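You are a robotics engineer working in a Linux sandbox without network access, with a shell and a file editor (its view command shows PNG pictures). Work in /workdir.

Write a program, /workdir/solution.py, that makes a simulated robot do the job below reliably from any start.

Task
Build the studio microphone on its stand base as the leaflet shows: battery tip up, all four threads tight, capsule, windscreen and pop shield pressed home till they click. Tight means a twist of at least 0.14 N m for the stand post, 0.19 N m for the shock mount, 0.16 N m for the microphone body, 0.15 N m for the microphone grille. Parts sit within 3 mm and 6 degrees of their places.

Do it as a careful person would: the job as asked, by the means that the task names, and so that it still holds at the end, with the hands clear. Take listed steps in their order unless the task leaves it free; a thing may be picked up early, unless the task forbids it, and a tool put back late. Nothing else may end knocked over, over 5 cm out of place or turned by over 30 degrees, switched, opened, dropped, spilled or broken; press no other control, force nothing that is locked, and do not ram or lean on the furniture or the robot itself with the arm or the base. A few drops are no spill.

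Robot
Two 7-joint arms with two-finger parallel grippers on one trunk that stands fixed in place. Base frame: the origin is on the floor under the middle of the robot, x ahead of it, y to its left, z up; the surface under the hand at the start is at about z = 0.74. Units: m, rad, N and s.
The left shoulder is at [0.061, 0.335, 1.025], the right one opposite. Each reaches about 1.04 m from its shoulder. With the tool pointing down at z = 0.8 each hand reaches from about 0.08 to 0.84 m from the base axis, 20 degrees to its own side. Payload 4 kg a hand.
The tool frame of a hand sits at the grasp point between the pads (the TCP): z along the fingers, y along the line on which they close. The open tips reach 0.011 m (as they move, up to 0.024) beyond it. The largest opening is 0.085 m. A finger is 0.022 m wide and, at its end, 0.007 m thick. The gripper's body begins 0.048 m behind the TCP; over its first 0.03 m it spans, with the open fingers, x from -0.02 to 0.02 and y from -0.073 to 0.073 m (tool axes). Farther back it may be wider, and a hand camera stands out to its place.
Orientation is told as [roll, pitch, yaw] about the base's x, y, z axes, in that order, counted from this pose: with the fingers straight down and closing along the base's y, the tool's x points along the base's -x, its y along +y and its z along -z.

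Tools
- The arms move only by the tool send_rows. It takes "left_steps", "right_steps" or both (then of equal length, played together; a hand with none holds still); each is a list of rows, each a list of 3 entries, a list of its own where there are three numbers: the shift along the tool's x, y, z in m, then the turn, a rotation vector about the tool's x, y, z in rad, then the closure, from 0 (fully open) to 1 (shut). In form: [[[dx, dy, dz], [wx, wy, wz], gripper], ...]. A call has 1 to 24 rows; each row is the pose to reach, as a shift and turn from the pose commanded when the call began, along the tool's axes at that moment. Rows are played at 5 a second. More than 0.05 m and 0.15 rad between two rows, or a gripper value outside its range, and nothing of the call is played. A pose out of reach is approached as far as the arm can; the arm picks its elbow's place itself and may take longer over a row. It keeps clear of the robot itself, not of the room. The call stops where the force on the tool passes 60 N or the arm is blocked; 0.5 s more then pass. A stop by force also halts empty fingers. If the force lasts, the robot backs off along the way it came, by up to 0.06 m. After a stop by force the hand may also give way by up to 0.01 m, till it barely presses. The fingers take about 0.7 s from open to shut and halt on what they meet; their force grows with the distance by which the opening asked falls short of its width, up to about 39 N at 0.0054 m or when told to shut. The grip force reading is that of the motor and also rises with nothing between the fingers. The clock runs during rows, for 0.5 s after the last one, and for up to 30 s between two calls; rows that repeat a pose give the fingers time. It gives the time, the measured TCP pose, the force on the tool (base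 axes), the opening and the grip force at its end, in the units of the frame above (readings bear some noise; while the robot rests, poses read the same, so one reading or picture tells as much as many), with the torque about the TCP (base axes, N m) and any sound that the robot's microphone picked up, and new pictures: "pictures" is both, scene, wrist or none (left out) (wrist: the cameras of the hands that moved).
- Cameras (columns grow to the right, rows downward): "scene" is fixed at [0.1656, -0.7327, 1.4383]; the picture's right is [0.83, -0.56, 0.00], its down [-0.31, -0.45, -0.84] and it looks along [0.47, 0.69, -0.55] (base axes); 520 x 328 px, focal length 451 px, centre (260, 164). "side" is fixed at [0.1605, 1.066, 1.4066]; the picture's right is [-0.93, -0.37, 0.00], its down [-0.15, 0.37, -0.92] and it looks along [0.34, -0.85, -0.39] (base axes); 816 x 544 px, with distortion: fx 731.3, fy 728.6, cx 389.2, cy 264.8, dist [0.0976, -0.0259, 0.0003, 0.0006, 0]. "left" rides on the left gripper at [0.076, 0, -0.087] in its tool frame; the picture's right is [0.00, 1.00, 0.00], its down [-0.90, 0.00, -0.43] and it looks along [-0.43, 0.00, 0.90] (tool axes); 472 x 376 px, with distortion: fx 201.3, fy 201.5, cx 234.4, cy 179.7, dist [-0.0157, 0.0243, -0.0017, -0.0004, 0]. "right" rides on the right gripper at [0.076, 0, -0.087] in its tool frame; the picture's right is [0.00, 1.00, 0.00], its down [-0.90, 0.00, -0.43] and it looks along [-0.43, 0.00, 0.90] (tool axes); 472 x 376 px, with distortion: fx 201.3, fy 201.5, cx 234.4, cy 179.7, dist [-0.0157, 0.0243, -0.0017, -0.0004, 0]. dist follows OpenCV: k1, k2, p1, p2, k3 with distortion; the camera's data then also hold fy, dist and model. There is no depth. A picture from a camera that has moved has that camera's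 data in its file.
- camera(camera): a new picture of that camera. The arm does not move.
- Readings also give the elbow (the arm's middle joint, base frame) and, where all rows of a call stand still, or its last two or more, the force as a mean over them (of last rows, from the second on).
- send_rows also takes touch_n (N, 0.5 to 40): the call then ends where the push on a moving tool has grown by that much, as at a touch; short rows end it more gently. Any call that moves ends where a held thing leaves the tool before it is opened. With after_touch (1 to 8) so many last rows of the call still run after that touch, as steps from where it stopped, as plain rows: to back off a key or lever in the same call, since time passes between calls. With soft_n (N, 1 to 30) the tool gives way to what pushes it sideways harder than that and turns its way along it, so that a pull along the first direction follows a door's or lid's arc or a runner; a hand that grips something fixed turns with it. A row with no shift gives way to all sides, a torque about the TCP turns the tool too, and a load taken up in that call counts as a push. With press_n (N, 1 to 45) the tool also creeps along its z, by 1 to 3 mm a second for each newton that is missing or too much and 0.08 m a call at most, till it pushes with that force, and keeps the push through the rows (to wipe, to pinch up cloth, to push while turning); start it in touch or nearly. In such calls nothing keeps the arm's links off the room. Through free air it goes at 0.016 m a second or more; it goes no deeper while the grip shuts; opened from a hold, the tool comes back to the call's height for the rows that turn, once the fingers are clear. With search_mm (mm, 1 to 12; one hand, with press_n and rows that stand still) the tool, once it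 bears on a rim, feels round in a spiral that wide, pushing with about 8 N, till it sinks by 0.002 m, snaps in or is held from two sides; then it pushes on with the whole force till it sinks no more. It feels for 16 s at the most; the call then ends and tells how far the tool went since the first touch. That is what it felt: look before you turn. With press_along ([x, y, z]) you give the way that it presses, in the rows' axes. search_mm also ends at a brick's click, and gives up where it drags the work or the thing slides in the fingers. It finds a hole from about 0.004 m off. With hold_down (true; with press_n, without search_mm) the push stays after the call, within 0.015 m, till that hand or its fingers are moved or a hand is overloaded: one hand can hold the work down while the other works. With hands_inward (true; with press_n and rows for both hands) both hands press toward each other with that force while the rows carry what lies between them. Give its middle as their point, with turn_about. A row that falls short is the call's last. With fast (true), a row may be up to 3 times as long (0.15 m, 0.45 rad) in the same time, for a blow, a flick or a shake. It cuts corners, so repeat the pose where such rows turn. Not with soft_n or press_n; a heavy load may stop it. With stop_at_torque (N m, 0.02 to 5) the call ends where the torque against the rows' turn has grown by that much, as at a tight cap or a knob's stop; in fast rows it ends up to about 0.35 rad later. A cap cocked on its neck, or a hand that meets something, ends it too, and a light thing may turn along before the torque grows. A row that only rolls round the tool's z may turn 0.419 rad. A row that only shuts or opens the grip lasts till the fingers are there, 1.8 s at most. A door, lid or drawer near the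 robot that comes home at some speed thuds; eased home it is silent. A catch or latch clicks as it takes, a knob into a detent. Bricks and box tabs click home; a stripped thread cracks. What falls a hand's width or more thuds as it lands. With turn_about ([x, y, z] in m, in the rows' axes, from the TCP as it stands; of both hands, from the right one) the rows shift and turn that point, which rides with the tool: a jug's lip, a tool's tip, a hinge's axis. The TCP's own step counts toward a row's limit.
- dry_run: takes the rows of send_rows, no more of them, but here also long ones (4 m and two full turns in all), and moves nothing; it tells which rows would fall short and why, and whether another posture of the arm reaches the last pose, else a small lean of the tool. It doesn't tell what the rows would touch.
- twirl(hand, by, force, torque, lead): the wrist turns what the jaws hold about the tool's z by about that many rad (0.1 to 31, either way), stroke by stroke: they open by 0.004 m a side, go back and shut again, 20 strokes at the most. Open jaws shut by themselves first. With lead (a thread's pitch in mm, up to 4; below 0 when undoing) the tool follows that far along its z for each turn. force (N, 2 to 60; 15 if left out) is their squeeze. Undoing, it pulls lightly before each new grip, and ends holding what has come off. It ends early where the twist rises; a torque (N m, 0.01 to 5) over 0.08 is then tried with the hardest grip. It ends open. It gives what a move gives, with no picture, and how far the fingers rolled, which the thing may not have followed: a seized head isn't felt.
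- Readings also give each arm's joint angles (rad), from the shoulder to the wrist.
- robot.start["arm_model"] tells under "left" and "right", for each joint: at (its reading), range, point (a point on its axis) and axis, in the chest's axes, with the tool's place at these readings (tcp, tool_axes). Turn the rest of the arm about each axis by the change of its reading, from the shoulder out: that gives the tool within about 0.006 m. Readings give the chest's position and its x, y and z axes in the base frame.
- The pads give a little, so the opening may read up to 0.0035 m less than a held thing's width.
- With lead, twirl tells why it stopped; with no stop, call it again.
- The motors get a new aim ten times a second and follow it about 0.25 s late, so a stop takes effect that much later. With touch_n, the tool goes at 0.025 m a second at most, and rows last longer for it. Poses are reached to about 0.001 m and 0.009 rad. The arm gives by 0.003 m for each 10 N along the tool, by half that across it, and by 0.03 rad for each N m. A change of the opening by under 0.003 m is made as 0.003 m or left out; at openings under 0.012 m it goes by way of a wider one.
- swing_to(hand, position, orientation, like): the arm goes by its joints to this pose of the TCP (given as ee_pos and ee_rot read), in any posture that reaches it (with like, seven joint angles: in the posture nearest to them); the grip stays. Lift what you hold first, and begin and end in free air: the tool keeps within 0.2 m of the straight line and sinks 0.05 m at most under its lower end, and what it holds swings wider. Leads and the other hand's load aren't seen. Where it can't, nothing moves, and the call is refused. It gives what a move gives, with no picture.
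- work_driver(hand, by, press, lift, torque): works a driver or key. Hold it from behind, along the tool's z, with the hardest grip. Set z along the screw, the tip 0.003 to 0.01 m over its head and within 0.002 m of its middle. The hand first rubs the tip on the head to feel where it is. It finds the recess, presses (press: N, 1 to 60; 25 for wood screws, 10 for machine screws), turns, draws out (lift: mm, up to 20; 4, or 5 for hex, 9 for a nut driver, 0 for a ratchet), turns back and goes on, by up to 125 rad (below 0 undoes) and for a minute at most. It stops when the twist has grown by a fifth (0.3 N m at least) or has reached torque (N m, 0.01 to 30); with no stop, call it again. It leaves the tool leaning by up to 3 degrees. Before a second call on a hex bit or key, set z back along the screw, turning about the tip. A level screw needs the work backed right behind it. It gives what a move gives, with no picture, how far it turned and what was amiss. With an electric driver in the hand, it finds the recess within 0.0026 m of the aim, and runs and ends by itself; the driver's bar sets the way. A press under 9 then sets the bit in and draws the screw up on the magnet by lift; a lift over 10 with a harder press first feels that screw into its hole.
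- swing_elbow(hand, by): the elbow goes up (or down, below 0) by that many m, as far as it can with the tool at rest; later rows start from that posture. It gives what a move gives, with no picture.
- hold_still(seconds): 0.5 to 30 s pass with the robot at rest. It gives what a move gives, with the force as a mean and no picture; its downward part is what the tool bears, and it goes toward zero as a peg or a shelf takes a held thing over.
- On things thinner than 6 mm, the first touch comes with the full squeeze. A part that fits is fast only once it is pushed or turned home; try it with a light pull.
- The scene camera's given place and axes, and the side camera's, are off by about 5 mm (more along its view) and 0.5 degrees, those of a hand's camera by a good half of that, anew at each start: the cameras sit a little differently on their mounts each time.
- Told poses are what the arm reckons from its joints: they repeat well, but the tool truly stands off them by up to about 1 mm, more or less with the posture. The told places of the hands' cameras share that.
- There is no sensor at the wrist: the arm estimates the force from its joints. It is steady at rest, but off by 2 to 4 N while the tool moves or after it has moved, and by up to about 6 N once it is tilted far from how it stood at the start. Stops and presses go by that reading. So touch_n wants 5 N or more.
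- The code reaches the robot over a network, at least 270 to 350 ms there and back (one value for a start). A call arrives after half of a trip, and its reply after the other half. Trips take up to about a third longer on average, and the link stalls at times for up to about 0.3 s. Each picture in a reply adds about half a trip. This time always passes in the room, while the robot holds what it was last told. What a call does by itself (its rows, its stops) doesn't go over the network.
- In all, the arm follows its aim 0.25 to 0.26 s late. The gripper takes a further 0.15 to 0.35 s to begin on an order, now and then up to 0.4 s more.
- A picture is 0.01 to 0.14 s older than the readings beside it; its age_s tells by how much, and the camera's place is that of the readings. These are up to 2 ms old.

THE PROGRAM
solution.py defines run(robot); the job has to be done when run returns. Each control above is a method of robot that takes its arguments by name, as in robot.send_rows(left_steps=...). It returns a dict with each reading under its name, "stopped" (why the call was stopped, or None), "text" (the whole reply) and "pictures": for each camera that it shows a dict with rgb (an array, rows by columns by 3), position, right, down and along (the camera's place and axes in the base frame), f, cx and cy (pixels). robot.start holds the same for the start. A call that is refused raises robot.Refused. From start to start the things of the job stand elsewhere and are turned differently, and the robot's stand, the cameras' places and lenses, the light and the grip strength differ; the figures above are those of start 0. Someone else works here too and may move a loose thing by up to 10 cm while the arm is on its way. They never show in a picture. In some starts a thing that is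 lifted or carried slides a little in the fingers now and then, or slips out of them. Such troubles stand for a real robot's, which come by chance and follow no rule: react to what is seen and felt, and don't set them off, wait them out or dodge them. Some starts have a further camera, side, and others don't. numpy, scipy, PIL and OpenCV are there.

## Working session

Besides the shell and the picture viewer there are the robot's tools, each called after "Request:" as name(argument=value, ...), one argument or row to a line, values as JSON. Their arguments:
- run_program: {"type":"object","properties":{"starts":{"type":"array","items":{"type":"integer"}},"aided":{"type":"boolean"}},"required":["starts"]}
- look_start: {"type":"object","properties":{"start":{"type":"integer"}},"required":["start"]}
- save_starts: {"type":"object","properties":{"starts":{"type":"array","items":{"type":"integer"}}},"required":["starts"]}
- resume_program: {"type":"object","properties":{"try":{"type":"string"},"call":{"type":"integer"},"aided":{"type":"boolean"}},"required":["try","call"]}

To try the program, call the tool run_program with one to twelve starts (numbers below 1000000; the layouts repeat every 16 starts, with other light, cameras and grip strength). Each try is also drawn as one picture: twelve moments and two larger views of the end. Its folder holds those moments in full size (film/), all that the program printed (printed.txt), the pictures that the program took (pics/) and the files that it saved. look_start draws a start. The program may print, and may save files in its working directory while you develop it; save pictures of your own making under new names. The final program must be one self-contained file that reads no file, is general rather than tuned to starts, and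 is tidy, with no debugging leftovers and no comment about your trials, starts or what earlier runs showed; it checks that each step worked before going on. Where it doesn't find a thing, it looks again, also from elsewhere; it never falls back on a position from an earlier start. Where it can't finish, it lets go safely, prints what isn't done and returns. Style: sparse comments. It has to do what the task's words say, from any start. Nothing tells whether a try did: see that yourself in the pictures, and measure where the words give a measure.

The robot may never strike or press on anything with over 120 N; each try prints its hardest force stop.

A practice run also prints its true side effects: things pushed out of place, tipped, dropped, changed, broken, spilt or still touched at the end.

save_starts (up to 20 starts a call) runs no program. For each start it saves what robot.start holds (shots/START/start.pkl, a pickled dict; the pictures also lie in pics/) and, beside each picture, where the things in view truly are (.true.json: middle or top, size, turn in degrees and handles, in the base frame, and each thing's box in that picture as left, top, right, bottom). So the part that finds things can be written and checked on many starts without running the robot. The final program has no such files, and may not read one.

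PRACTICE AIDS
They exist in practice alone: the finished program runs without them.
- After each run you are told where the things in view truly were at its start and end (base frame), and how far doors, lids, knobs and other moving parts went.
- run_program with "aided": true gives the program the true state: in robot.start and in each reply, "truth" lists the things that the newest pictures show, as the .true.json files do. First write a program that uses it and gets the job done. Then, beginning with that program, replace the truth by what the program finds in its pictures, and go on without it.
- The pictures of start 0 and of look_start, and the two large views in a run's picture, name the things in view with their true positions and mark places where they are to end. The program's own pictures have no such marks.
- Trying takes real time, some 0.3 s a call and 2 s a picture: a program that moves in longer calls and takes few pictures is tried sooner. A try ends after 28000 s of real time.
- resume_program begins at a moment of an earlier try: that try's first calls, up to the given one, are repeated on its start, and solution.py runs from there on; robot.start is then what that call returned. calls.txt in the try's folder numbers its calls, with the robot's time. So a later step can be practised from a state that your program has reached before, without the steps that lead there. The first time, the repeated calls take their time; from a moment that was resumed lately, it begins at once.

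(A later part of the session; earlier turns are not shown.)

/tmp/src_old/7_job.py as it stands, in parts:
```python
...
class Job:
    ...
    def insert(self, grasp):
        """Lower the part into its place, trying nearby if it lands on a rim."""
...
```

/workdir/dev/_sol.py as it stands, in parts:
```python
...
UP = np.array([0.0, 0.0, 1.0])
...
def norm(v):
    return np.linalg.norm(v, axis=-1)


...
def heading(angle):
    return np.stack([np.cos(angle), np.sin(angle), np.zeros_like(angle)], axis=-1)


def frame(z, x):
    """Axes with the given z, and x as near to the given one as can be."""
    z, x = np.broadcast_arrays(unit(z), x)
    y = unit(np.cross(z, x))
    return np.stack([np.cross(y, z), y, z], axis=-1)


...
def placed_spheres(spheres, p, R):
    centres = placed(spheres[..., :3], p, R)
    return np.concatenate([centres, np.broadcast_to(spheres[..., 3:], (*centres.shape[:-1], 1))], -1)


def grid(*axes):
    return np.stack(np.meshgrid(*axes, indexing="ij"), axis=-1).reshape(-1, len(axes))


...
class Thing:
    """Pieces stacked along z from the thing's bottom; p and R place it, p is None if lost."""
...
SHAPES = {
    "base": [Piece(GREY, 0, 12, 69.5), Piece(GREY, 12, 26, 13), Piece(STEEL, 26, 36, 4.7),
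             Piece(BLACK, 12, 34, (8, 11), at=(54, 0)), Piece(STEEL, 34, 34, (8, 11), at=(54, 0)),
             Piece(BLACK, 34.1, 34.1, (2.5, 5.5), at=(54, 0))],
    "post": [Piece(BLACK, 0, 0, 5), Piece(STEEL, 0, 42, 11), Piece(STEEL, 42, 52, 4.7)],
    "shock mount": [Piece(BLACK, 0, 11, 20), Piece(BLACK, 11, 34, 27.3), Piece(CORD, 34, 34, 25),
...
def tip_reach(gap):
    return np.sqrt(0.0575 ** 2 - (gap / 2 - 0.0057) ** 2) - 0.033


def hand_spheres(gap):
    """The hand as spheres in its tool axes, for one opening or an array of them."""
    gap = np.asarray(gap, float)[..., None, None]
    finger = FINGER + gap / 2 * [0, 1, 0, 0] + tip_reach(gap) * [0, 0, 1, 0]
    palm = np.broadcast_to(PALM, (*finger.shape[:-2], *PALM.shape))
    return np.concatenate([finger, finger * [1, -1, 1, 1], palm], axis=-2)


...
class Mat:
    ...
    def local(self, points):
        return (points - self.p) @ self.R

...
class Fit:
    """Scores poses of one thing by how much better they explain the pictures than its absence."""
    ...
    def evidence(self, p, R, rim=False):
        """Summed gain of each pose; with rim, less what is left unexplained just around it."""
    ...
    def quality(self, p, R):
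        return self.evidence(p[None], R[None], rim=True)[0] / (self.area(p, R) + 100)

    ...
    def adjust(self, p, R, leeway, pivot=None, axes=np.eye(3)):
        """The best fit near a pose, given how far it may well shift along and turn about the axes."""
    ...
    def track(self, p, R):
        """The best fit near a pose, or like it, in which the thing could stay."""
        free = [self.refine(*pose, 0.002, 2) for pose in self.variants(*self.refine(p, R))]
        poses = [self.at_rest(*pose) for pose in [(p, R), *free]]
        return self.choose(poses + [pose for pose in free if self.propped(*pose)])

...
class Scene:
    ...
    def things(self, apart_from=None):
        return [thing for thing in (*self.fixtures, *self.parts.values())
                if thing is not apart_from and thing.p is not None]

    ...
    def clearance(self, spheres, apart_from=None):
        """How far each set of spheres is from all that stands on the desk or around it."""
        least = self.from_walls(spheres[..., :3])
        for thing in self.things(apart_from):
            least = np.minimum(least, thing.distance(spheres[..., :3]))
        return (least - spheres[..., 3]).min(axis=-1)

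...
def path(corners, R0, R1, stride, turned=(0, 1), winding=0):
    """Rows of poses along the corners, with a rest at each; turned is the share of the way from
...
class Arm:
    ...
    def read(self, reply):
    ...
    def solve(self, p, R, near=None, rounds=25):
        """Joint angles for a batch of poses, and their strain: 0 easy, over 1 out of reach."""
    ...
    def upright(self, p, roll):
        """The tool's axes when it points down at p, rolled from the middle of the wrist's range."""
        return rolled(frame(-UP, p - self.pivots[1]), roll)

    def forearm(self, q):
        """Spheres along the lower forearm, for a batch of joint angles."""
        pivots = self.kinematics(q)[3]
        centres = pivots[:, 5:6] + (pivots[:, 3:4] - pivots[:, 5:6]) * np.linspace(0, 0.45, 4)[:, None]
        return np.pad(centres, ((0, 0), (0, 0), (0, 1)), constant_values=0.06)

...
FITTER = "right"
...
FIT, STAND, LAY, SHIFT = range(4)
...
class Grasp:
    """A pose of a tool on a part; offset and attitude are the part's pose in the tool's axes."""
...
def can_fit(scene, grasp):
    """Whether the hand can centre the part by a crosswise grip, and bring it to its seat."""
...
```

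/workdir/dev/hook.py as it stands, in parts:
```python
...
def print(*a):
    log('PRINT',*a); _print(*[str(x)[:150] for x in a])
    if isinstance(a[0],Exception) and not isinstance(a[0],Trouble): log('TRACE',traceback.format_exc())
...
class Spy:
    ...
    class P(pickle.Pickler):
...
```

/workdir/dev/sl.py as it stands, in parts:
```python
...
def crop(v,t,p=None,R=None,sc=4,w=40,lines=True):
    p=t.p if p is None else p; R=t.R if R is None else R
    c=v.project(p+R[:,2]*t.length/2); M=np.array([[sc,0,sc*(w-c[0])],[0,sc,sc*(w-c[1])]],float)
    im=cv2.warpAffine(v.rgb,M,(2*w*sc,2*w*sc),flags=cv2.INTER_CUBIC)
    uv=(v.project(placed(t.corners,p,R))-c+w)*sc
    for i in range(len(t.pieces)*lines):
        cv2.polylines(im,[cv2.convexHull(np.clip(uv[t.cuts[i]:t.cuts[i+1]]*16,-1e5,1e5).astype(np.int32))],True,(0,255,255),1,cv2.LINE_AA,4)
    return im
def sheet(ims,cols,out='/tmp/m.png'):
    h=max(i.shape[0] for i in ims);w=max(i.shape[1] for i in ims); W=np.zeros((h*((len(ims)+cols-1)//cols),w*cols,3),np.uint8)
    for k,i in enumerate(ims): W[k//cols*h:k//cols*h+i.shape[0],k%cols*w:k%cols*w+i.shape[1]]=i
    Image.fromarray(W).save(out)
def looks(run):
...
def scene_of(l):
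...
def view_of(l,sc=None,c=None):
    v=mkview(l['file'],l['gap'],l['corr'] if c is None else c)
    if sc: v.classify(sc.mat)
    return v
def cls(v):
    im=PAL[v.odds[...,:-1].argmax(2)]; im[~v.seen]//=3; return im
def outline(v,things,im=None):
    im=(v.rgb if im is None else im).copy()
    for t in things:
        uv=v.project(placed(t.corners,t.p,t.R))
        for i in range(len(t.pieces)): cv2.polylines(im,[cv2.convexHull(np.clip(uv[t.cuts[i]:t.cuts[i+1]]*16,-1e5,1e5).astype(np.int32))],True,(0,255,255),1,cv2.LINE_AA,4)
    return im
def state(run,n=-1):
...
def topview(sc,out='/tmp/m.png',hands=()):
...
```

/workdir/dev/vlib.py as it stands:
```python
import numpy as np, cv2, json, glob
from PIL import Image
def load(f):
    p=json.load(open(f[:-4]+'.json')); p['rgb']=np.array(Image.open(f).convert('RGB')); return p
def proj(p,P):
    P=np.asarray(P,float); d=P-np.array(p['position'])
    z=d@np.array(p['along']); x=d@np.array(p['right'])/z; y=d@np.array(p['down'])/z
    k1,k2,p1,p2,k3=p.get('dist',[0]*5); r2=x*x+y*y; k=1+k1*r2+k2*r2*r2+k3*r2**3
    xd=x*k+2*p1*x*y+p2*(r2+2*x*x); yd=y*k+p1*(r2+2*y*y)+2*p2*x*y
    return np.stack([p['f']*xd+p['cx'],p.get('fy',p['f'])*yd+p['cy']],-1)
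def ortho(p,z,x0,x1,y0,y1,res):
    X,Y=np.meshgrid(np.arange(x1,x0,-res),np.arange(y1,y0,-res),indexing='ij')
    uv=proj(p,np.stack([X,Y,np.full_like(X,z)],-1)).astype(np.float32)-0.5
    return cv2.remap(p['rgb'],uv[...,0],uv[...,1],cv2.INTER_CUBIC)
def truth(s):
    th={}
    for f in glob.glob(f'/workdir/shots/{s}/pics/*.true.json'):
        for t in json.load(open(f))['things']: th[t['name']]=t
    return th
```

```bash
cd /workdir; for s in 105 108 110 111 101 103 106 109; do echo "--- $s"; grep -n -B4 -A5 "PRINT" runs/036_start$s/log.txt | grep -v "could not be taken" | cut -d- -f2- | cut -c1-130 | head -$([ $s = 111 ] && echo 34 || echo 30); done 2>&1 | grep -v "tower at\|twirl\|felt\|== step" | head -170
```

```text
--- 105
 84  228 review 2 post at (457.7 -169.7 767.8) tilt 151 q 0.9 
 86  238 review 2 post at (445.1 -144.6 752.2) tilt 83 q 1.2 
 89  247 review 2 post at (446.1 -146.6 754.0) tilt 83 q 1.3 
 90  251 pick post r S a62 lean 25 m12 w22
16: 96  262 PRINT the fingers did not close on the post
102  278 review 1 post at (445.3 -238.7 751.0) tilt 90 q 1.9 
104  285 review 2 post at (446.3 -238.6 751.0) tilt 90 q 1.8 
109  303 review 2 post at (448.3 -238.6 751.0) tilt 90 q 1.7 
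110  307 pick post l L a90 lean 15 m12 w22
119  327     touch at +8.6 F [0.6 1.1 1.5]
--- 108
 24   66 review 1 base at (617.5 63.9 770.0) tilt 0 q 3.7 
 26   70 review 2 base at (617.5 64.4 770.0) tilt 0 q 3.7 
 27   73 pick base r S a0 lean 0 m12 w26
 34   87     send_rows ['stopped in row 5 (right hand): the arm was blocked']
7: 34   87 PRINT the base did not come up
 35   90     send_rows ['stopped in row 9 (right hand): the held thing left the tool']
9: 35   90 PRINT the base slipped out of the fingers
 38   95 survey for: ['base']
 60  151 review 1 base at (546.5 22.7 767.8) tilt 8 q 3.5 
 63  156 review 2 base at (546.5 22.7 767.8) tilt 8 q 3.5 
 64  160 pick base r S a0 lean 8 m12 w26
 73  181     touch at +11.3 F [ -0.6   1.2 -12.2]
-
351 1165 review 1 capsule at (645.0 -168.2 765.2) tilt 90 q 2.7 
353 1170 review 2 capsule at (645.0 -168.0 765.2) tilt 90 q 2.8 
354 1174 pick capsule r L a90 lean 0 m12 w26
86:360 1186 PRINT the fingers did not close on the capsule
366 1201 review 1 capsule at (696.0 -159.9 765.2) tilt 90 q 1.0 
368 1208 review 2 capsule at (696.3 -158.9 765.2) tilt 90 q 2.3 
369 1213 pick capsule r L a90 lean 15 m12 w34
376 1232     touch at +9.0 F [-0.5 -0.3  2.4]
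379 1236 set capsule (601.6 22.4 765.2)
--- 110
 81  211 review 1 post at (708.4 66.9 763.0) tilt 90 q 1.8 
 83  217 review 2 post at (708.4 65.9 763.0) tilt 90 q 2.0 
 84  222 pick post r L a90 lean 15 m12 w22
14: 90  233 PRINT the fingers did not close on the post
 96  249 review 1 post at (641.9 153.1 779.6) tilt 35 q 0.4 
 98  262 review 1 post LOST q 0.0 
 98  262 survey for: ['post']
119  314 review 1 post at (741.1 -9.4 763.0) tilt 90 q 1.8 
121  320 review 2 post at (739.4 -9.2 763.0) tilt 90 q 1.8 
-
140  373 review 1 post at (602.8 -64.5 778.0) tilt 0 q 1.0 
142  381 review 2 post at (602.7 -64.8 778.0) tilt 0 q 1.5 
143  387 pick post r F a0 lean 0 m12 w22
153  408     send_rows ['stopped in row 5 (right hand): the held thing left the tool']
27:153  408 PRINT the post slipped out of the fingers
156  414 survey for: ['post']
176  462 review 1 post at (604.0 -65.3 778.0) tilt 0 q 1.1 
178  468 review 2 post at (604.5 -66.2 778.0) tilt 0 q 1.4 
179  475 pick post r F a0 lean 0 m12 w22
191  498 hold at (458.1 -77.5 841.7) tilt 0
-
346 1201 review 1 battery at (569.3 -305.2 777.1) tilt 1 q 1.9 
348 1210 review 2 battery at (569.3 -305.7 776.2) tilt 2 q 2.1 
349 1218 pick battery r S a0 lean 2 m12 w14
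356 1230     send_rows ['stopped in row 4 (right hand): the held thing left the tool']
81:356 1230 PRINT the battery slipped out of the fingers
359 1236 survey for: ['battery']
381 1295 review 1 battery at (572.2 -305.4 777.1) tilt 2 q 2.5 
383 1305 review 2 battery at (571.5 -305.7 777.0) tilt 0 q 2.6 
--- 111
 41  103 review 1 base at (640.4 79.0 770.0) tilt 0 q 3.5 
 43  108 review 2 base at (640.4 78.2 770.0) tilt 0 q 3.5 
 44  112 pick base l S a0 lean 0 m12 w26
 52  129     send_rows ['stopped in row 17 (left hand): the held thing left the tool']
8: 52  129 PRINT the base slipped out of the fingers
 55  134 survey for: ['base']
 75  179 review 1 base at (544.7 76.8 768.4) tilt 9 q 3.7 
 77  183 review 2 base at (543.8 77.8 768.9) tilt 9 q 3.7 
 78  188 pick base r S a0 lean 9 m12 w26
 88  211     touch at +14.2 F [ -0.5  -1.  -13.7]
-
133  324 review 1 post at (545.7 161.9 774.6) tilt 28 q 0.8 
136  334 review 2 post at (551.1 168.1 768.8) tilt 145 q 0.8 
137  346 pick post r L a120 lean 25 m12 w22
21:143  357 PRINT the fingers did not close on the post
150  380 review 1 post at (656.0 194.2 775.8) tilt 144 q 0.7 
152  391 review 1 post at (605.7 288.2 779.4) tilt 37 q 0.6 
157  415 review 2 post at (481.1 240.3 751.0) tilt 90 q 1.3 
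163  439 review 2 post at (480.1 242.8 751.0) tilt 90 q 1.1 
164  442 pick post r S a62 lean 28 m12 w22
171  455     send_rows ['stopped in row 5 (right hand): the held thing left the tool']
28:171  455 PRINT the post slipped out of the fingers
174  460 survey for: ['post']
196  513 review 1 post at (468.6 231.3 751.0) tilt 90 q 1.2 
198  517 review 2 post at (468.6 231.3 751.0) tilt 90 q 1.5 
199  521 pick post r S a55 lean 35 m12 w22
207  542     touch at +8.4 F [ 0.9 -0.6  0.9]
-
487 1516 review 2 body at (610.4 116.4 791.0) tilt 0 q 2.7 
488 1526 pick body l S a0 lean 0 m12 w44
497 1544     touch at +9.0 F [-0.2 -0.5 -2.9]
500 1548 set body (611.1 116.2 752.0)
--- 101
100  278 review 1 post at (392.7 187.7 766.0) tilt 0 q 1.3 
102  287 review 2 post at (393.1 185.1 766.0) tilt 180 q 1.4 
107  309 review 1 post at (543.9 143.9 778.0) tilt 180 q 0.6 
110  322 review 1 post at (637.7 192.0 778.1) tilt 160 q 0.4 
19:110  322 PRINT the post is out of the hands' reach
110  322 survey for: ['post']
137  401 review 1 post at (393.5 184.4 766.0) tilt 180 q 0.6 
139  413 review 1 post LOST q 0.0 
-
305 1066 review 1 body at (645.8 212.3 774.0) tilt 90 q 2.1 
310 1088 review 2 body at (643.6 211.3 774.0) tilt 90 q 2.4 
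311 1094 pick body l S a62 lean 31 m12 w44
319 1110     send_rows ['stopped in row 6 (left hand): the held thing left the tool']
71:319 1110 PRINT the body slipped out of the fingers
322 1115 survey for: ['body']
344 1170 review 1 body at (652.1 199.8 774.0) tilt 90 q 2.8 
346 1177 review 2 body at (652.1 198.8 774.0) tilt 90 q 3.0 
347 1184 pick body l S a62 lean 31 m12 w44
358 1215     touch at +9.6 F [-0.1 -0.6 -1.1]
-
442 1567     touch at +65.6 F [ 0.8 -1.6 -0.3]
448 1580     touch at +46.6 F [-0.4 -2.5 -0.6]
449 1582     send_rows ['heard: thud']
104:457 1601 PRINT the battery did not stay on
457 1601 survey for: ['battery']
--- 103
222  769 review 1 body at (768.1 -179.0 774.0) tilt 90 q 3.1 
224  775 review 2 body at (768.1 -179.0 774.0) tilt 90 q 3.0 
225  780 pick body r S a62 lean 28 m12 w44
51:227  786 PRINT the hand met something near the body
233  802 review 1 body at (764.3 -120.2 774.0) tilt 90 q 3.3 
235  807 review 2 body at (764.0 -120.7 774.0) tilt 90 q 3.3 
236  812 pick body r S a62 lean 28 m12 w44
246  836     touch at +9.4 F [-3.6  1.5  0. ]
249  841 set body (623.4 -26.5 752.0)
--- 106
189  668 review 1 body at (646.1 207.8 774.0) tilt 90 q 3.1 
191  675 review 2 body at (646.3 207.3 774.0) tilt 90 q 3.2 
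192  681 pick body l L a90 lean 0 m12 w44
200  697     send_rows ['stopped in row 7 (left hand): the held thing left the tool']
48:200  697 PRINT the body slipped out of the fingers
203  702 survey for: ['body']
224  752 review 1 body at (633.7 129.3 774.0) tilt 90 q 2.9 
226  758 review 2 body at (633.7 129.3 774.0) tilt 90 q 3.1 
227  764 pick body r S a62 lean 40 m7 w44
235  787     touch at +10.8 F [-1.3  1.6  3.2]
--- 109
 80  203 review 1 post at (690.9 -168.8 763.0) tilt 90 q 2.0 
 82  208 review 2 post at (690.9 -169.6 763.0) tilt 90 q 2.0 
 83  213 pick post r S a68 lean 26 m7 w22
 91  228     send_rows ['stopped in row 4 (right hand): the held thing left the tool']
15: 91  228 PRINT the post slipped out of the fingers
 94  234 survey for: ['post']
115  285 review 1 post at (736.6 -152.5 763.0) tilt 90 q 1.6 
117  290 review 2 post at (735.6 -152.9 763.0) tilt 90 q 1.4 
118  295 pick post r L a105 lean 21 m7 w22
127  315     touch at +9.0 F [-0.7 -0.5  1.4]
-
152  385 review 1 post at (556.7 -90.2 778.0) tilt 0 q 1.2 
154  394 review 2 post at (556.7 -90.2 778.0) tilt 0 q 1.4 
155  403 pick post r F a0 lean 0 m12 w22
166  426     send_rows ['stopped in row 8 (right hand): the held thing left the tool']
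31:166  426 PRINT the post slipped out of the fingers
169  431 survey for: ['post']
188  476 survey for: ['post']
217  557 review 1 post at (471.9 -151.2 751.0) tilt 90 q 1.6 
```

```bash
cd /workdir; sed -n 86,114p runs/036_start107/calls.txt | cut -c1-220; ls runs/036_start107/pics | head -40
```

```text
86 221.5 s camera
87 225.6 s send_rows
88 227.2 s send_rows
89 228.4 s send_rows
90 229.7 s send_rows
91 230.9 s send_rows
92 234.7 s send_rows
93 237.0 s send_rows
94 238.9 s send_rows
95 240.7 s send_rows
96 242.7 s send_rows
97 248.9 s send_rows
98 250.5 s swing_elbow
99 250.8 s camera
100 258.6 s send_rows
101 264.4 s send_rows
102 265.7 s send_rows
103 268.1 s swing_elbow
104 268.5 s camera
105 272.7 s send_rows
106 274.4 s send_rows
107 275.6 s send_rows
108 276.8 s send_rows
109 278.0 s send_rows
110 282.1 s send_rows
111 283.7 s send_rows
112 285.5 s send_rows
113 286.9 s send_rows
114 288.7 s send_rows
000_left.json
000_left.png
000_right.json
000_right.png
000_scene.json
000_scene.png
000_side.json
000_side.png
004_left.json
004_left.png
008_left.json
008_left.png
010_left.json
010_left.png
013_left.json
013_left.png
017_right.json
017_right.png
021_right.json
021_right.png
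023_right.json
023_right.png
026_right.json
026_right.png
032_right.json
032_right.png
035_right.json
035_right.png
063_left.json
063_left.png
065_left.json
065_left.png
070_left.json
070_left.png
072_left.json
072_left.png
077_left.json
077_left.png
079_left.json
079_left.png
```

```bash
cd /workdir; export OMP_NUM_THREADS=1 OPENBLAS_NUM_THREADS=1; cat > /tmp/a.py <<'EOF'
import sys; sys.path.insert(0,'/workdir/dev')
from sl import *
L=looks('036_start107'); ims=[]
for k in (84,86,99,104):
    l=L[k]; sc=scene_of(l); v=view_of(l,sc); t=sc.parts['post']; print(k,t.p,t.axis, sc.mat.local(t.middle), sc.mat.p, sc.mat.R[:,0])
    ims.append(crop(v,t,sc=4,w=60))
sheet(ims,2)
EOF
python3 /tmp/a.py
```

```text
84 [0.48682614 0.12685451 0.751     ] [ 1.85406134e-01  9.82661979e-01 -3.01084189e-15] [-0.02008615  0.26153891 -0.001     ] [ 0.51175    -0.10913387  0.752     ] [9.99999998e-01 6.55645083e-05 0.00000000e+00]
86 [0.49750107 0.12546814 0.751     ] [2.48318909e-02 9.99691641e-01 1.30152064e-19] [-0.01358622  0.26059489 -0.001     ] [ 0.51175    -0.10913387  0.752     ] [9.99999998e-01 6.55645083e-05 0.00000000e+00]
99 [0.49126556 0.1251595  0.751     ] [1.49274433e-01 9.88795805e-01 1.77411049e-20] [-0.01658625  0.26000316 -0.001     ] [ 0.51175    -0.10913387  0.752     ] [9.99999998e-01 6.55645083e-05 0.00000000e+00]
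104 [0.50003857 0.12818996 0.75308362] [-0.03430269  0.99816207 -0.04995808] [-1.25860402e-02  2.63276879e-01 -2.15288049e-04] [ 0.51175    -0.10913387  0.752     ] [9.99999998e-01 6.55645083e-05 0.00000000e+00]
```

View /tmp/m.png

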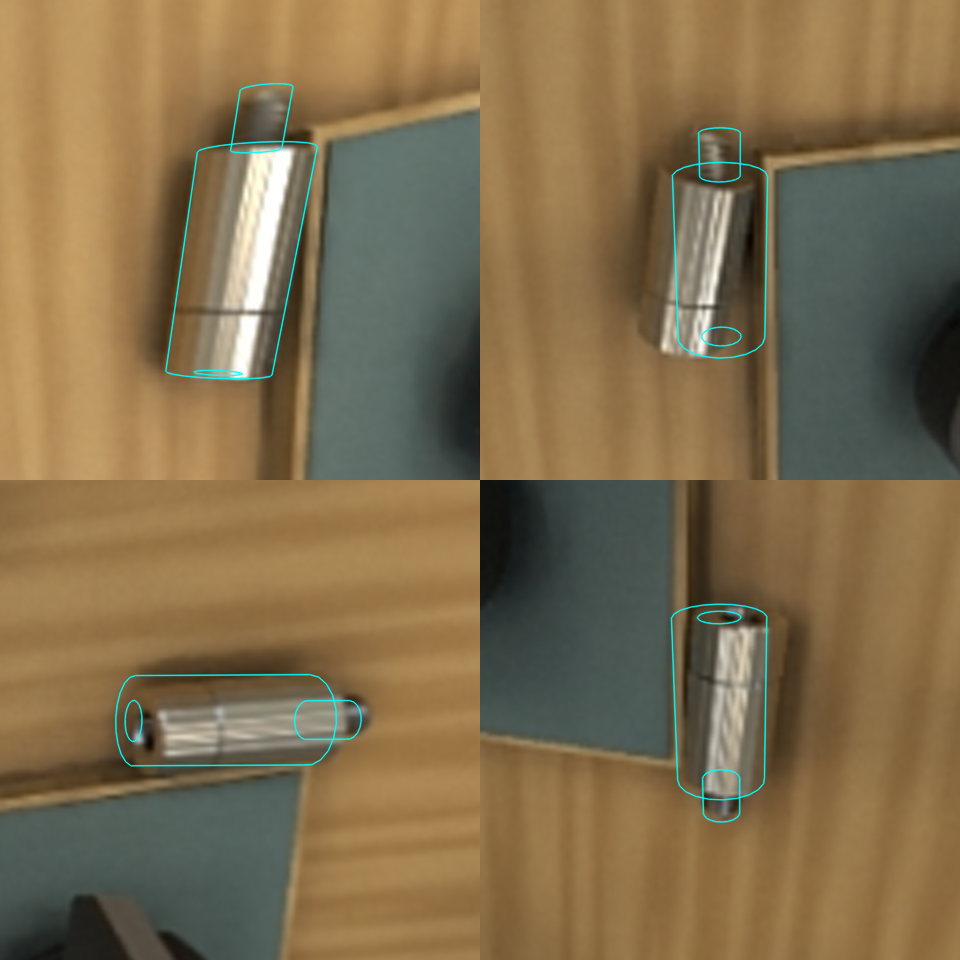

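```bash
cd /workdir; export OMP_NUM_THREADS=1 OPENBLAS_NUM_THREADS=1; head -14 runs/036_start108/log.txt | cut -c1-150; sed -n 24,38p runs/036_start108/calls.txt; cat > /tmp/a.py <<'EOF'
import sys; sys.path.insert(0,'/workdir/dev')
from sl import *
L=looks('036_start108'); ims=[]; print(list(L)[:24])
for k in (24,26,60,63):
    l=L[k]; sc=scene_of(l); v=view_of(l,sc); t=sc.parts['base']; print(k,t.p,t.axis)
    ims.append(outline(v,sc.things()))
sheet(ims,2)
EOF
python3 /tmp/a.py
```

```text
  0    0 == step post
  0    0 survey for: ['base', 'post', 'shock mount', 'body', 'battery', 'capsule', 'grille', 'windscreen', 'pop shield']
 24   66 review 1 base at (617.5 63.9 770.0) tilt 0 q 3.7 
 26   70 review 2 base at (617.5 64.4 770.0) tilt 0 q 3.7 
 27   73 pick base r S a0 lean 0 m12 w26
 34   87     send_rows ['stopped in row 5 (right hand): the arm was blocked']
 34   87 PRINT the base did not come up
 35   90     send_rows ['stopped in row 9 (right hand): the held thing left the tool']
 35   90 PRINT the base slipped out of the fingers
 38   95 survey for: ['base']
 60  151 review 1 base at (546.5 22.7 767.8) tilt 8 q 3.5 
 63  156 review 2 base at (546.5 22.7 767.8) tilt 8 q 3.5 
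 64  160 pick base r S a0 lean 8 m12 w26
 73  181     touch at +11.3 F [ -0.6   1.2 -12.2]
24 65.8 s camera
25 69.7 s send_rows
26 70.0 s camera
27 73.2 s send_rows
28 75.1 s send_rows
29 76.3 s send_rows
30 77.5 s send_rows
31 78.8 s send_rows
32 82.8 s send_rows
33 84.6 s send_rows
34 87.0 s send_rows
35 89.6 s send_rows
36 91.1 s send_rows
37 92.9 s send_rows
38 94.9 s send_rows
[6, 8, 10, 12, 15, 18, 20, 22, 24, 26, 41, 44, 46, 48, 51, 53, 55, 57, 60, 63, 81, 83, 86, 88]
24 [0.61879885 0.06392729 0.752     ] [0. 0. 1.]
26 [0.61754885 0.06392729 0.752     ] [0. 0. 1.]
60 [0.54901285 0.02386535 0.74976639] [-0.13860152 -0.00545814  0.99033319]
63 [0.54901285 0.02284421 0.7499693 ] [-0.13860152 -0.00545814  0.99033319]
```

View /tmp/m.png

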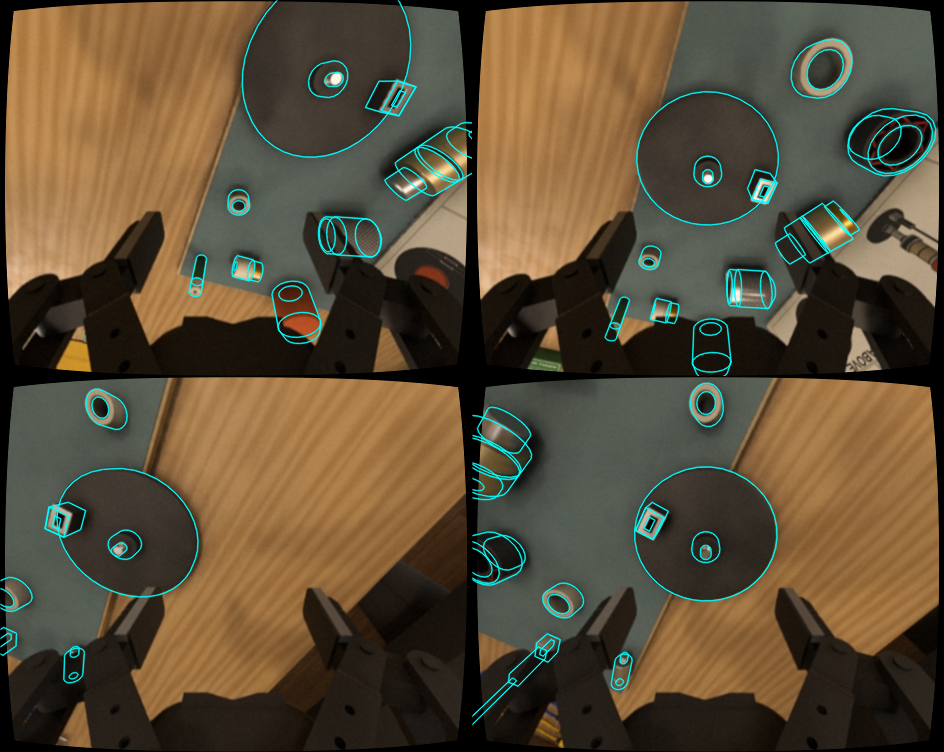

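```bash
cd /workdir; sed -n 8,150p runs/036_start101/log.txt | cut -c1-130 | grep -v "tower at\|twirl"
```

```text
 58  162 calib left (4.1 -3.0 1.5 -5.1 -5.4 1.0) at (329.6 3.2 758.0) tilt 0
 75  205 calib right (-0.5 -1.3 6.9 2.6 0.4 -4.5) at (330.2 2.7 758.0) tilt 0
 83  229 review 1 post at (460.1 292.0 763.0) tilt 90 q 1.9 
 85  234 review 2 post at (459.3 292.2 763.0) tilt 90 q 1.8 
 86  240 pick post r S a62 lean 28 m12 w22
 98  271 set post (391.8 184.7 740.0)
100  278 review 1 post at (392.7 187.7 766.0) tilt 0 q 1.3 
102  287 review 2 post at (393.1 185.1 766.0) tilt 180 q 1.4 
107  309 review 1 post at (543.9 143.9 778.0) tilt 180 q 0.6 
110  322 review 1 post at (637.7 192.0 778.1) tilt 160 q 0.4 
110  322 PRINT the post is out of the hands' reach
110  322 == step post
110  322 survey for: ['post']
137  401 review 1 post at (393.5 184.4 766.0) tilt 180 q 0.6 
139  413 review 1 post LOST q 0.0 
139  413 survey for: ['post']
161  476 review 1 post at (552.2 143.7 775.6) tilt 143 q 0.7 
165  493 review 1 post at (558.7 134.7 775.6) tilt 143 q 0.4 
167  500 review 1 post at (393.9 183.4 766.0) tilt 180 q 0.6 
171  523 review 2 post at (394.1 183.9 766.0) tilt 180 q 0.8 
172  532 pick post r L a145 lean 35 m12 w22
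182  556     touch at +10.5 F [1.  0.5 0. ]
185  561 set post (483.6 83.2 763.0)
188  572 review 1 post at (501.5 66.8 763.0) tilt 90 q 1.9 
190  576 review 2 post at (501.0 66.3 763.0) tilt 90 q 2.1 
191  580 pick post r S a62 lean 28 m12 w22
201  605     touch at +7.2 F [-0.7 -1.5  1.4]
204  610 set post (562.0 24.9 752.0)
206  617 review 1 post at (563.2 23.4 778.0) tilt 0 q 3.0 
208  624 review 2 post at (563.2 23.4 778.0) tilt 0 q 2.3 
209  630 pick post r F a0 lean 0 m12 w22
221  654 hold at (368.3 -29.6 842.7) tilt 1
226  667     touch at +8.5 F [-0.1  0.5  0.5]
234  786     touch at +7.0 F [ 1.  -1.5 -0.3]
236  789 felt (-0.0)
236  789 == step shock mount
244  812 review 1 shock mount at (510.6 287.4 769.1) tilt 0 q 2.8 
246  819 review 2 shock mount at (510.1 287.4 769.1) tilt 0 q 2.9 
247  824 pick shock mount r S a15 lean 15 m12 w54
254  842     touch at +11.4 F [-0.9  1.8 -0.3]
257  847 set shock mount (532.0 24.9 752.0)
259  851 review 1 shock mount at (534.0 24.4 769.0) tilt 0 q 2.9 
263  866 review 2 shock mount at (534.4 24.9 769.0) tilt 0 q 2.9 
264  870 pick shock mount r F a0 lean 0 m12 w54
277  896 hold at (369.5 -28.5 875.0) tilt 0
280  906     touch at +12.3 F [-1.3 -2.  -1. ]
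285  914     touch at +8.8 F [ 0.7 -2.7 -0.1]
293 1026     touch at +5.1 F [ 1.2 -1.4 -0.3]
295 1029 felt (-1.9)
295 1029 == step body
303 1057 review 1 body at (636.5 198.1 791.0) tilt 180 q 0.8 
305 1066 review 1 body at (645.8 212.3 774.0) tilt 90 q 2.1 
310 1088 review 2 body at (643.6 211.3 774.0) tilt 90 q 2.4 
311 1094 pick body l S a62 lean 31 m12 w44
319 1110     send_rows ['stopped in row 6 (left hand): the held thing left the tool']
319 1110 PRINT the body slipped out of the fingers
322 1115 survey for: ['body']
344 1170 review 1 body at (652.1 199.8 774.0) tilt 90 q 2.8 
346 1177 review 2 body at (652.1 198.8 774.0) tilt 90 q 3.0 
347 1184 pick body l S a62 lean 31 m12 w44
358 1215     touch at +9.6 F [-0.1 -0.6 -1.1]
361 1220 set body (501.7 224.8 752.0)
365 1242 review 1 body at (502.9 223.8 791.0) tilt 0 q 2.7 
367 1252 review 2 body at (502.7 223.8 791.0) tilt 0 q 2.7 
368 1263 pick body r S a15 lean 15 m12 w44
375 1281     touch at +9.0 F [-1.1 -1.7 -5.5]
378 1286 set body (532.0 24.9 752.0)
381 1294 review 1 body at (532.5 25.6 791.0) tilt 0 q 2.8 
383 1301 review 2 body at (533.3 26.6 791.0) tilt 0 q 2.6 
384 1309 pick body r F a0 lean 0 m12 w44
393 1330 hold at (366.6 -30.6 921.6) tilt 1
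398 1343     touch at +15.0 F [ 3.2  0.4 -4.7]
406 1473     touch at +6.3 F [-0.6 -3.1  0.2]
408 1477 felt (-0.7)
408 1477 == step battery
415 1500 review 1 battery at (483.1 -174.1 777.0) tilt 0 q 2.7 
417 1509 review 2 battery at (483.6 -174.1 777.0) tilt 0 q 2.8 
418 1517 pick battery r F a0 lean 0 m12 w14
430 1542 hold at (363.8 -32.5 968.1) tilt 0
432 1550     touch at +45.4 F [-0.1 -1.4 -0.7]
437 1559     touch at +46.8 F [ 0.7 -2.5  1.6]
442 1567     touch at +65.6 F [ 0.8 -1.6 -0.3]
448 1580     touch at +46.6 F [-0.4 -2.5 -0.6]
449 1582     send_rows ['heard: thud']
457 1601 felt (-6.2)
457 1601 PRINT the battery did not stay on
457 1601 == step battery
457 1601 survey for: ['battery']
482 1664 review 1 battery at (424.5 72.0 747.0) tilt 90 q 2.8 
484 1669 review 2 battery at (424.5 72.0 747.0) tilt 90 q 3.0 
485 1673 pick battery r L a90 lean 0 m7 w14
491 1684     gap 12.3 F [-0.1 -2.4  2.6]
492 1686     send_rows ['stopped in row 3 (right hand): the held thing left the tool']
492 1686 PRINT the battery slipped out of the fingers
495 1691 survey for: ['battery']
516 1744 review 1 battery at (422.4 73.0 747.0) tilt 90 q 2.8 
518 1749 review 2 battery at (422.4 72.7 747.0) tilt 90 q 2.9 
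519 1754 pick battery l L a105 lean 15 m7 w14
528 1774     touch at +9.0 F [-1.   0.6  0.8]
531 1779 set battery (502.0 49.8 759.0)
535 1795 review 1 battery at (500.8 25.2 759.0) tilt 90 q 2.5 
537 1800 review 2 battery at (500.8 25.2 759.0) tilt 90 q 2.6 
538 1804 pick battery r S a62 lean 28 m12 w14
549 1830     touch at +7.5 F [ 2.4 -2.8 -1.1]
552 1835 set battery (562.0 24.9 752.0)
554 1842 review 1 battery at (562.3 24.9 777.0) tilt 0 q 2.0 
556 1850 review 2 battery at (562.3 24.7 777.0) tilt 0 q 2.4 
557 1857 pick battery r F a0 lean 0 m12 w14
569 1882 hold at (362.4 -33.7 968.1) tilt 1
575 1898     touch at +3.4 F [ 0.9 -1.7  1.4]
581 1912     touch at +6.8 F [ 1.9 -1.2 -1.4]
583 1915 felt (-0.2)
583 1915 == step capsule
592 1942 review 1 capsule at (407.5 -133.9 753.2) tilt 90 q 2.8 
594 1947 review 2 capsule at (407.0 -134.9 753.2) tilt 90 q 2.9 
595 1952 pick capsule r S a62 lean 28 m12 w26
606 1978     touch at +9.9 F [ 2.  -1.7  0.4]
609 1983 set capsule (532.1 -15.1 752.0)
613 1996 review 1 capsule at (531.9 -13.6 769.0) tilt 0 q 2.7 
615 2000 review 1 capsule at (531.3 -12.5 769.0) tilt 0 q 0.7 
617 2006 review 2 capsule at (531.3 -13.5 769.0) tilt 0 q 1.0 
618 2011 pick capsule r F a0 lean 0 m12 w26
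630 2036 hold at (362.7 -33.4 973.6) tilt 1
636 2050     touch at +5.0 F [ 0.8 -2.5  0.8]
642 2062     touch at +7.6 F [ 0.4 -1.2 -0.4]
643 2065     send_rows ['heard: snap']
643 2065     press 25.2 (329.7 4.1 960.6) [-3.2 -7.7 26.2]
645 2068     touch at +6.7 F [-1.3 -0.8 -1. ]
647 2071 felt (-0.3)
647 2071 == step grille
```

```bash
cd /workdir; export OMP_NUM_THREADS=1 OPENBLAS_NUM_THREADS=1
cat > /tmp/a.py <<'EOF'
import sys; sys.path.insert(0,'/workdir/dev')
from sl import *
sc,arms=state('036_start111',500); b=sc.parts['body']; print(b.p,sc.mat.local(b.p)); topview(sc)
a=arms['right']
for roll in np.radians(np.arange(-180,180,30)):
    R=a.upright(b.p,roll); p=b.p+UP*(.042+tip_reach(.044))
    g=Grasp(a,b,p,R,.044,.068,FIT)
    q,s=a.solve(p[None],R[None])
    print(round(np.degrees(roll)),'strain %.2f'%s[0],'fore %.3f'%sc.clearance(a.forearm(q))[0],'clear %.3f'%sc.clearance(placed_spheres(hand_spheres(.068),p,R),b),'up %.3f'%sc.clearance(placed_spheres(hand_spheres(.085),p+.07*UP,R),b),can_fit(sc,g))
EOF
python3 /tmp/a.py
```

```text
[0.61110566 0.11615883 0.752     ] [0.05 0.04 0.  ]
-180 strain 2.32 fore 0.157 clear 0.052 up 0.069 False
-150 strain 0.48 fore 0.157 clear 0.052 up 0.069 True
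-120 strain 0.48 fore 0.157 clear 0.052 up 0.066 True
-90 strain 0.48 fore 0.157 clear 0.052 up 0.069 True
-60 strain 0.48 fore 0.157 clear 0.052 up 0.069 True
-30 strain 0.48 fore 0.157 clear 0.052 up 0.070 True
0 strain 0.48 fore 0.157 clear 0.052 up 0.069 True
30 strain 0.48 fore 0.157 clear 0.052 up 0.069 True
60 strain 0.48 fore 0.157 clear 0.052 up 0.066 True
90 strain 0.48 fore 0.157 clear 0.052 up 0.069 False
120 strain 0.48 fore 0.157 clear 0.052 up 0.069 False
150 strain 0.48 fore 0.157 clear 0.052 up 0.064 False
```

View /tmp/m.png

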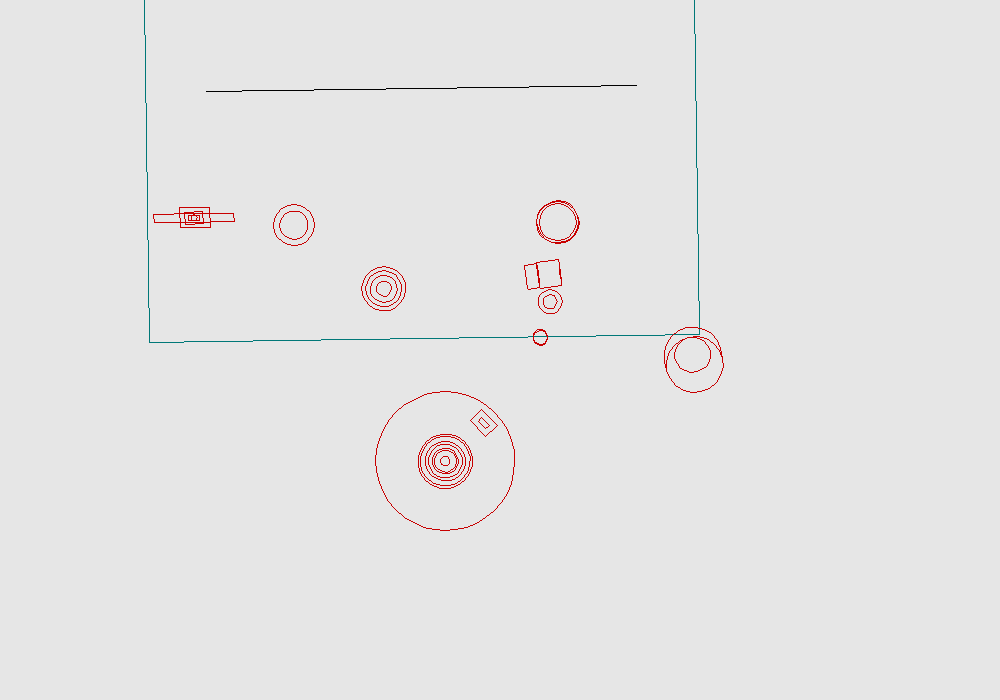

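```bash
cd /workdir; export OMP_NUM_THREADS=1 OPENBLAS_NUM_THREADS=1; cat > /tmp/a.py <<'EOF'
import sys; sys.path.insert(0,'/workdir/dev')
from sl import *
sc,arms=state('036_start111',500); b=sc.parts['body']; a=arms['right']
for h in (.06,.09,.13,.16): print(h,a.solve((b.p+UP*h)[None],a.upright(b.p,0)[None])[1])
EOF
python3 /tmp/a.py; cat > dev/moves.py <<'EOF'
"""jumps in the believed places of parts that have not been held yet"""
from sl import *
for d in sorted(glob.glob(f'/workdir/runs/{sys.argv[1]}*')):
    log=open(d+'/log.txt').read().split('\n'); L=looks(d); out=[]
    for n in SHAPES:
        picks=[int(l.split()[0]) for l in log if ' pick '+n in l]
        sets=[int(l.split()[0]) for l in log if ' set '+n in l or 'PRINT the %s slipped'%n in l]+[9999]
        last=None
        for k,l in L.items():
            if n not in l['parts'] or l['load']==n or k>min(sets): continue
            p,R=l['parts'][n]
            if p is None: continue
            m=p+R[:,2]*Thing(n,SHAPES[n]).length/2
            if last is not None and norm((m-last[1])[:2])>.02: out.append('%s %dmm in %d..%d (pick %s)'%(n,norm(m-last[1])*1e3,last[0],k,picks[:1]))
            last=k,m
    print(d[-8:],out)
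EOF
python3 dev/moves.py 036
```

```text
0.06 [0.45576012]
0.09 [0.7124102]
0.13 [1.43328964]
0.16 [2.64150393]
start100 ['shock mount 21mm in 80..82 (pick [159])']
start101 ['battery 256mm in 417..477 (pick [418])']
start102 []
start103 ['body 58mm in 233..235 (pick [225])']
start104 []
start105 ['post 55mm in 80..84 (pick [90])', 'post 29mm in 84..86 (pick [90])', 'post 32mm in 86..89 (pick [90])', 'post 92mm in 102..104 (pick [90])']
start106 ['post 86mm in 80..82 (pick [83])']
start107 []
start108 ['capsule 51mm in 366..368 (pick [354])']
start109 []
start110 ['post 110mm in 96..98 (pick [84])', 'post 189mm in 98..119 (pick [84])']
start111 ['post 47mm in 133..136 (pick [137])', 'post 108mm in 150..152 (pick [137])', 'post 106mm in 152..157 (pick [137])', 'post 136mm in 157..163 (pick [137])']
```

```bash
cd /workdir; export OMP_NUM_THREADS=1 OPENBLAS_NUM_THREADS=1; sed -n '/review . post/p' runs/036_start105/log.txt | head -4;  cat > /tmp/a.py <<'EOF'
import sys; sys.path.insert(0,'/workdir/dev')
from sl import *
ims=[]
for run,ks in (('036_start111',(133,136,150,152)),('036_start105',(80,84,86,89)),('036_start101',(100,102,107,137))):
    L=looks(run); K=list(L)
    for k in ks:
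        l=L[k]; sc=scene_of(l); v=view_of(l,sc); t=sc.parts['post']; nxt=L[K[K.index(k)+1]]['parts']['post']
        if nxt[0] is not None: t.p,t.R=nxt
        ims.append(crop(v,t,sc=2,w=70))
sheet(ims,4)
EOF
python3 /tmp/a.py
```

```text
 80  209 review 1 post at (458.7 -198.8 769.3) tilt 154 q 1.0 
 84  228 review 2 post at (457.7 -169.7 767.8) tilt 151 q 0.9 
 86  238 review 2 post at (445.1 -144.6 752.2) tilt 83 q 1.2 
 89  247 review 2 post at (446.1 -146.6 754.0) tilt 83 q 1.3 
```

View /tmp/m.png

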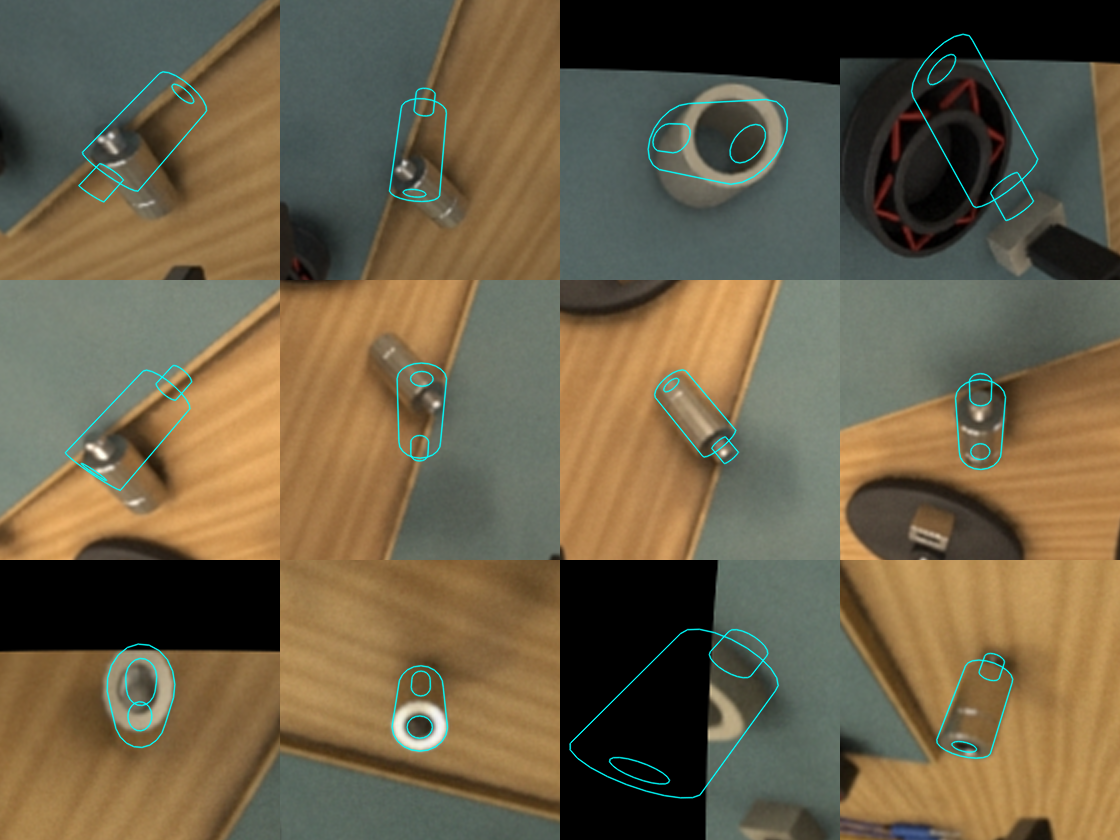

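```bash
cd /workdir; export OMP_NUM_THREADS=1 OPENBLAS_NUM_THREADS=1; cat > /tmp/a.py <<'EOF'
import sys; sys.path.insert(0,'/workdir/dev')
from sl import *
ims=[]
for run,kss,c in (('036_start111',((133,),(136,),(133,136)),(.539,.201,.758)),('036_start105',((80,),(84,),(80,84),(86,89)),(.443,-.146,.758)),('036_start101',((83,),(85,),(83,85)),(.450,.295,.763))):
    L=looks(run); K=list(L)
    for ks in kss:
        l=L[ks[-1]]; sc=scene_of(l); vs=[view_of(L[k],sc) for k in ks]; t=sc.parts['post']; f=Fit(sc,t,vs)
        nxt=L[K[K.index(ks[-1])+1]]['parts']['post']
        g=grid(np.radians(np.arange(0,360,10)),np.radians([-30,-20,-10,0,10,20,30]))
        ax=heading(g[:,0])*np.cos(g[:,1:])+UP*np.sin(g[:,1:]); R=frame(ax,UP); p=np.array(c)-ax*.026
        e=f.evidence(p,R,rim=True); i=e.argmax(); tr=f.adjust(p[i],R[i],[.002,.002,.001,.1,.1,.1],np.array(c))
        E=lambda P:(round(f.evidence(P[0][None],P[1][None],rim=True)[0]),round(f.quality(*P),1))
        print(run[-3:],ks,'true',np.degrees(g[i]).round(),E(tr),'found',E(nxt),'tracked from true',E(f.track(*tr)))
        if len(ks)==1: ims+= [crop(vs[0],t,*tr,sc=2,w=70)]; v=vs[0]; v.rgb=cls(v); ims+=[crop(v,t,*tr,sc=2,w=70)]
sheet(ims,4)
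EOF
python3 /tmp/a.py
```

```text
111 (133,) true [320.  20.] (1313, np.float64(1.1)) found (1785, np.float64(0.8)) tracked from true (1215, np.float64(1.0))
111 (136,) true [320.  20.] (1083, np.float64(1.2)) found (1046, np.float64(0.8)) tracked from true (1059, np.float64(1.2))
111 (133, 136) true [320.  20.] (2357, np.float64(1.2)) found (2648, np.float64(0.8)) tracked from true (2317, np.float64(1.1))
105 (80,) true [220.  30.] (898, np.float64(0.8)) found (2025, np.float64(1.0)) tracked from true (622, np.float64(0.5))
105 (84,) true [150. -10.] (1175, np.float64(1.2)) found (805, np.float64(0.7)) tracked from true (1184, np.float64(1.2))
105 (80, 84) true [150. -10.] (1857, np.float64(0.9)) found (2331, np.float64(0.9)) tracked from true (1919, np.float64(1.0))
105 (86, 89) true [150.   0.] (2545, np.float64(1.2)) found (2566, np.float64(1.3)) tracked from true (2623, np.float64(1.3))
101 (83,) true [160.  20.] (3913, np.float64(2.2)) found (4231, np.float64(1.9)) tracked from true (4072, np.float64(2.2))
101 (85,) true [160.   0.] (1603, np.float64(1.4)) found (-3483, np.float64(-1.2)) tracked from true (1595, np.float64(1.4))
101 (83, 85) true [160.  10.] (5499, np.float64(1.8)) found (-7739, np.float64(-1.4)) tracked from true (5714, np.float64(1.8))
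```

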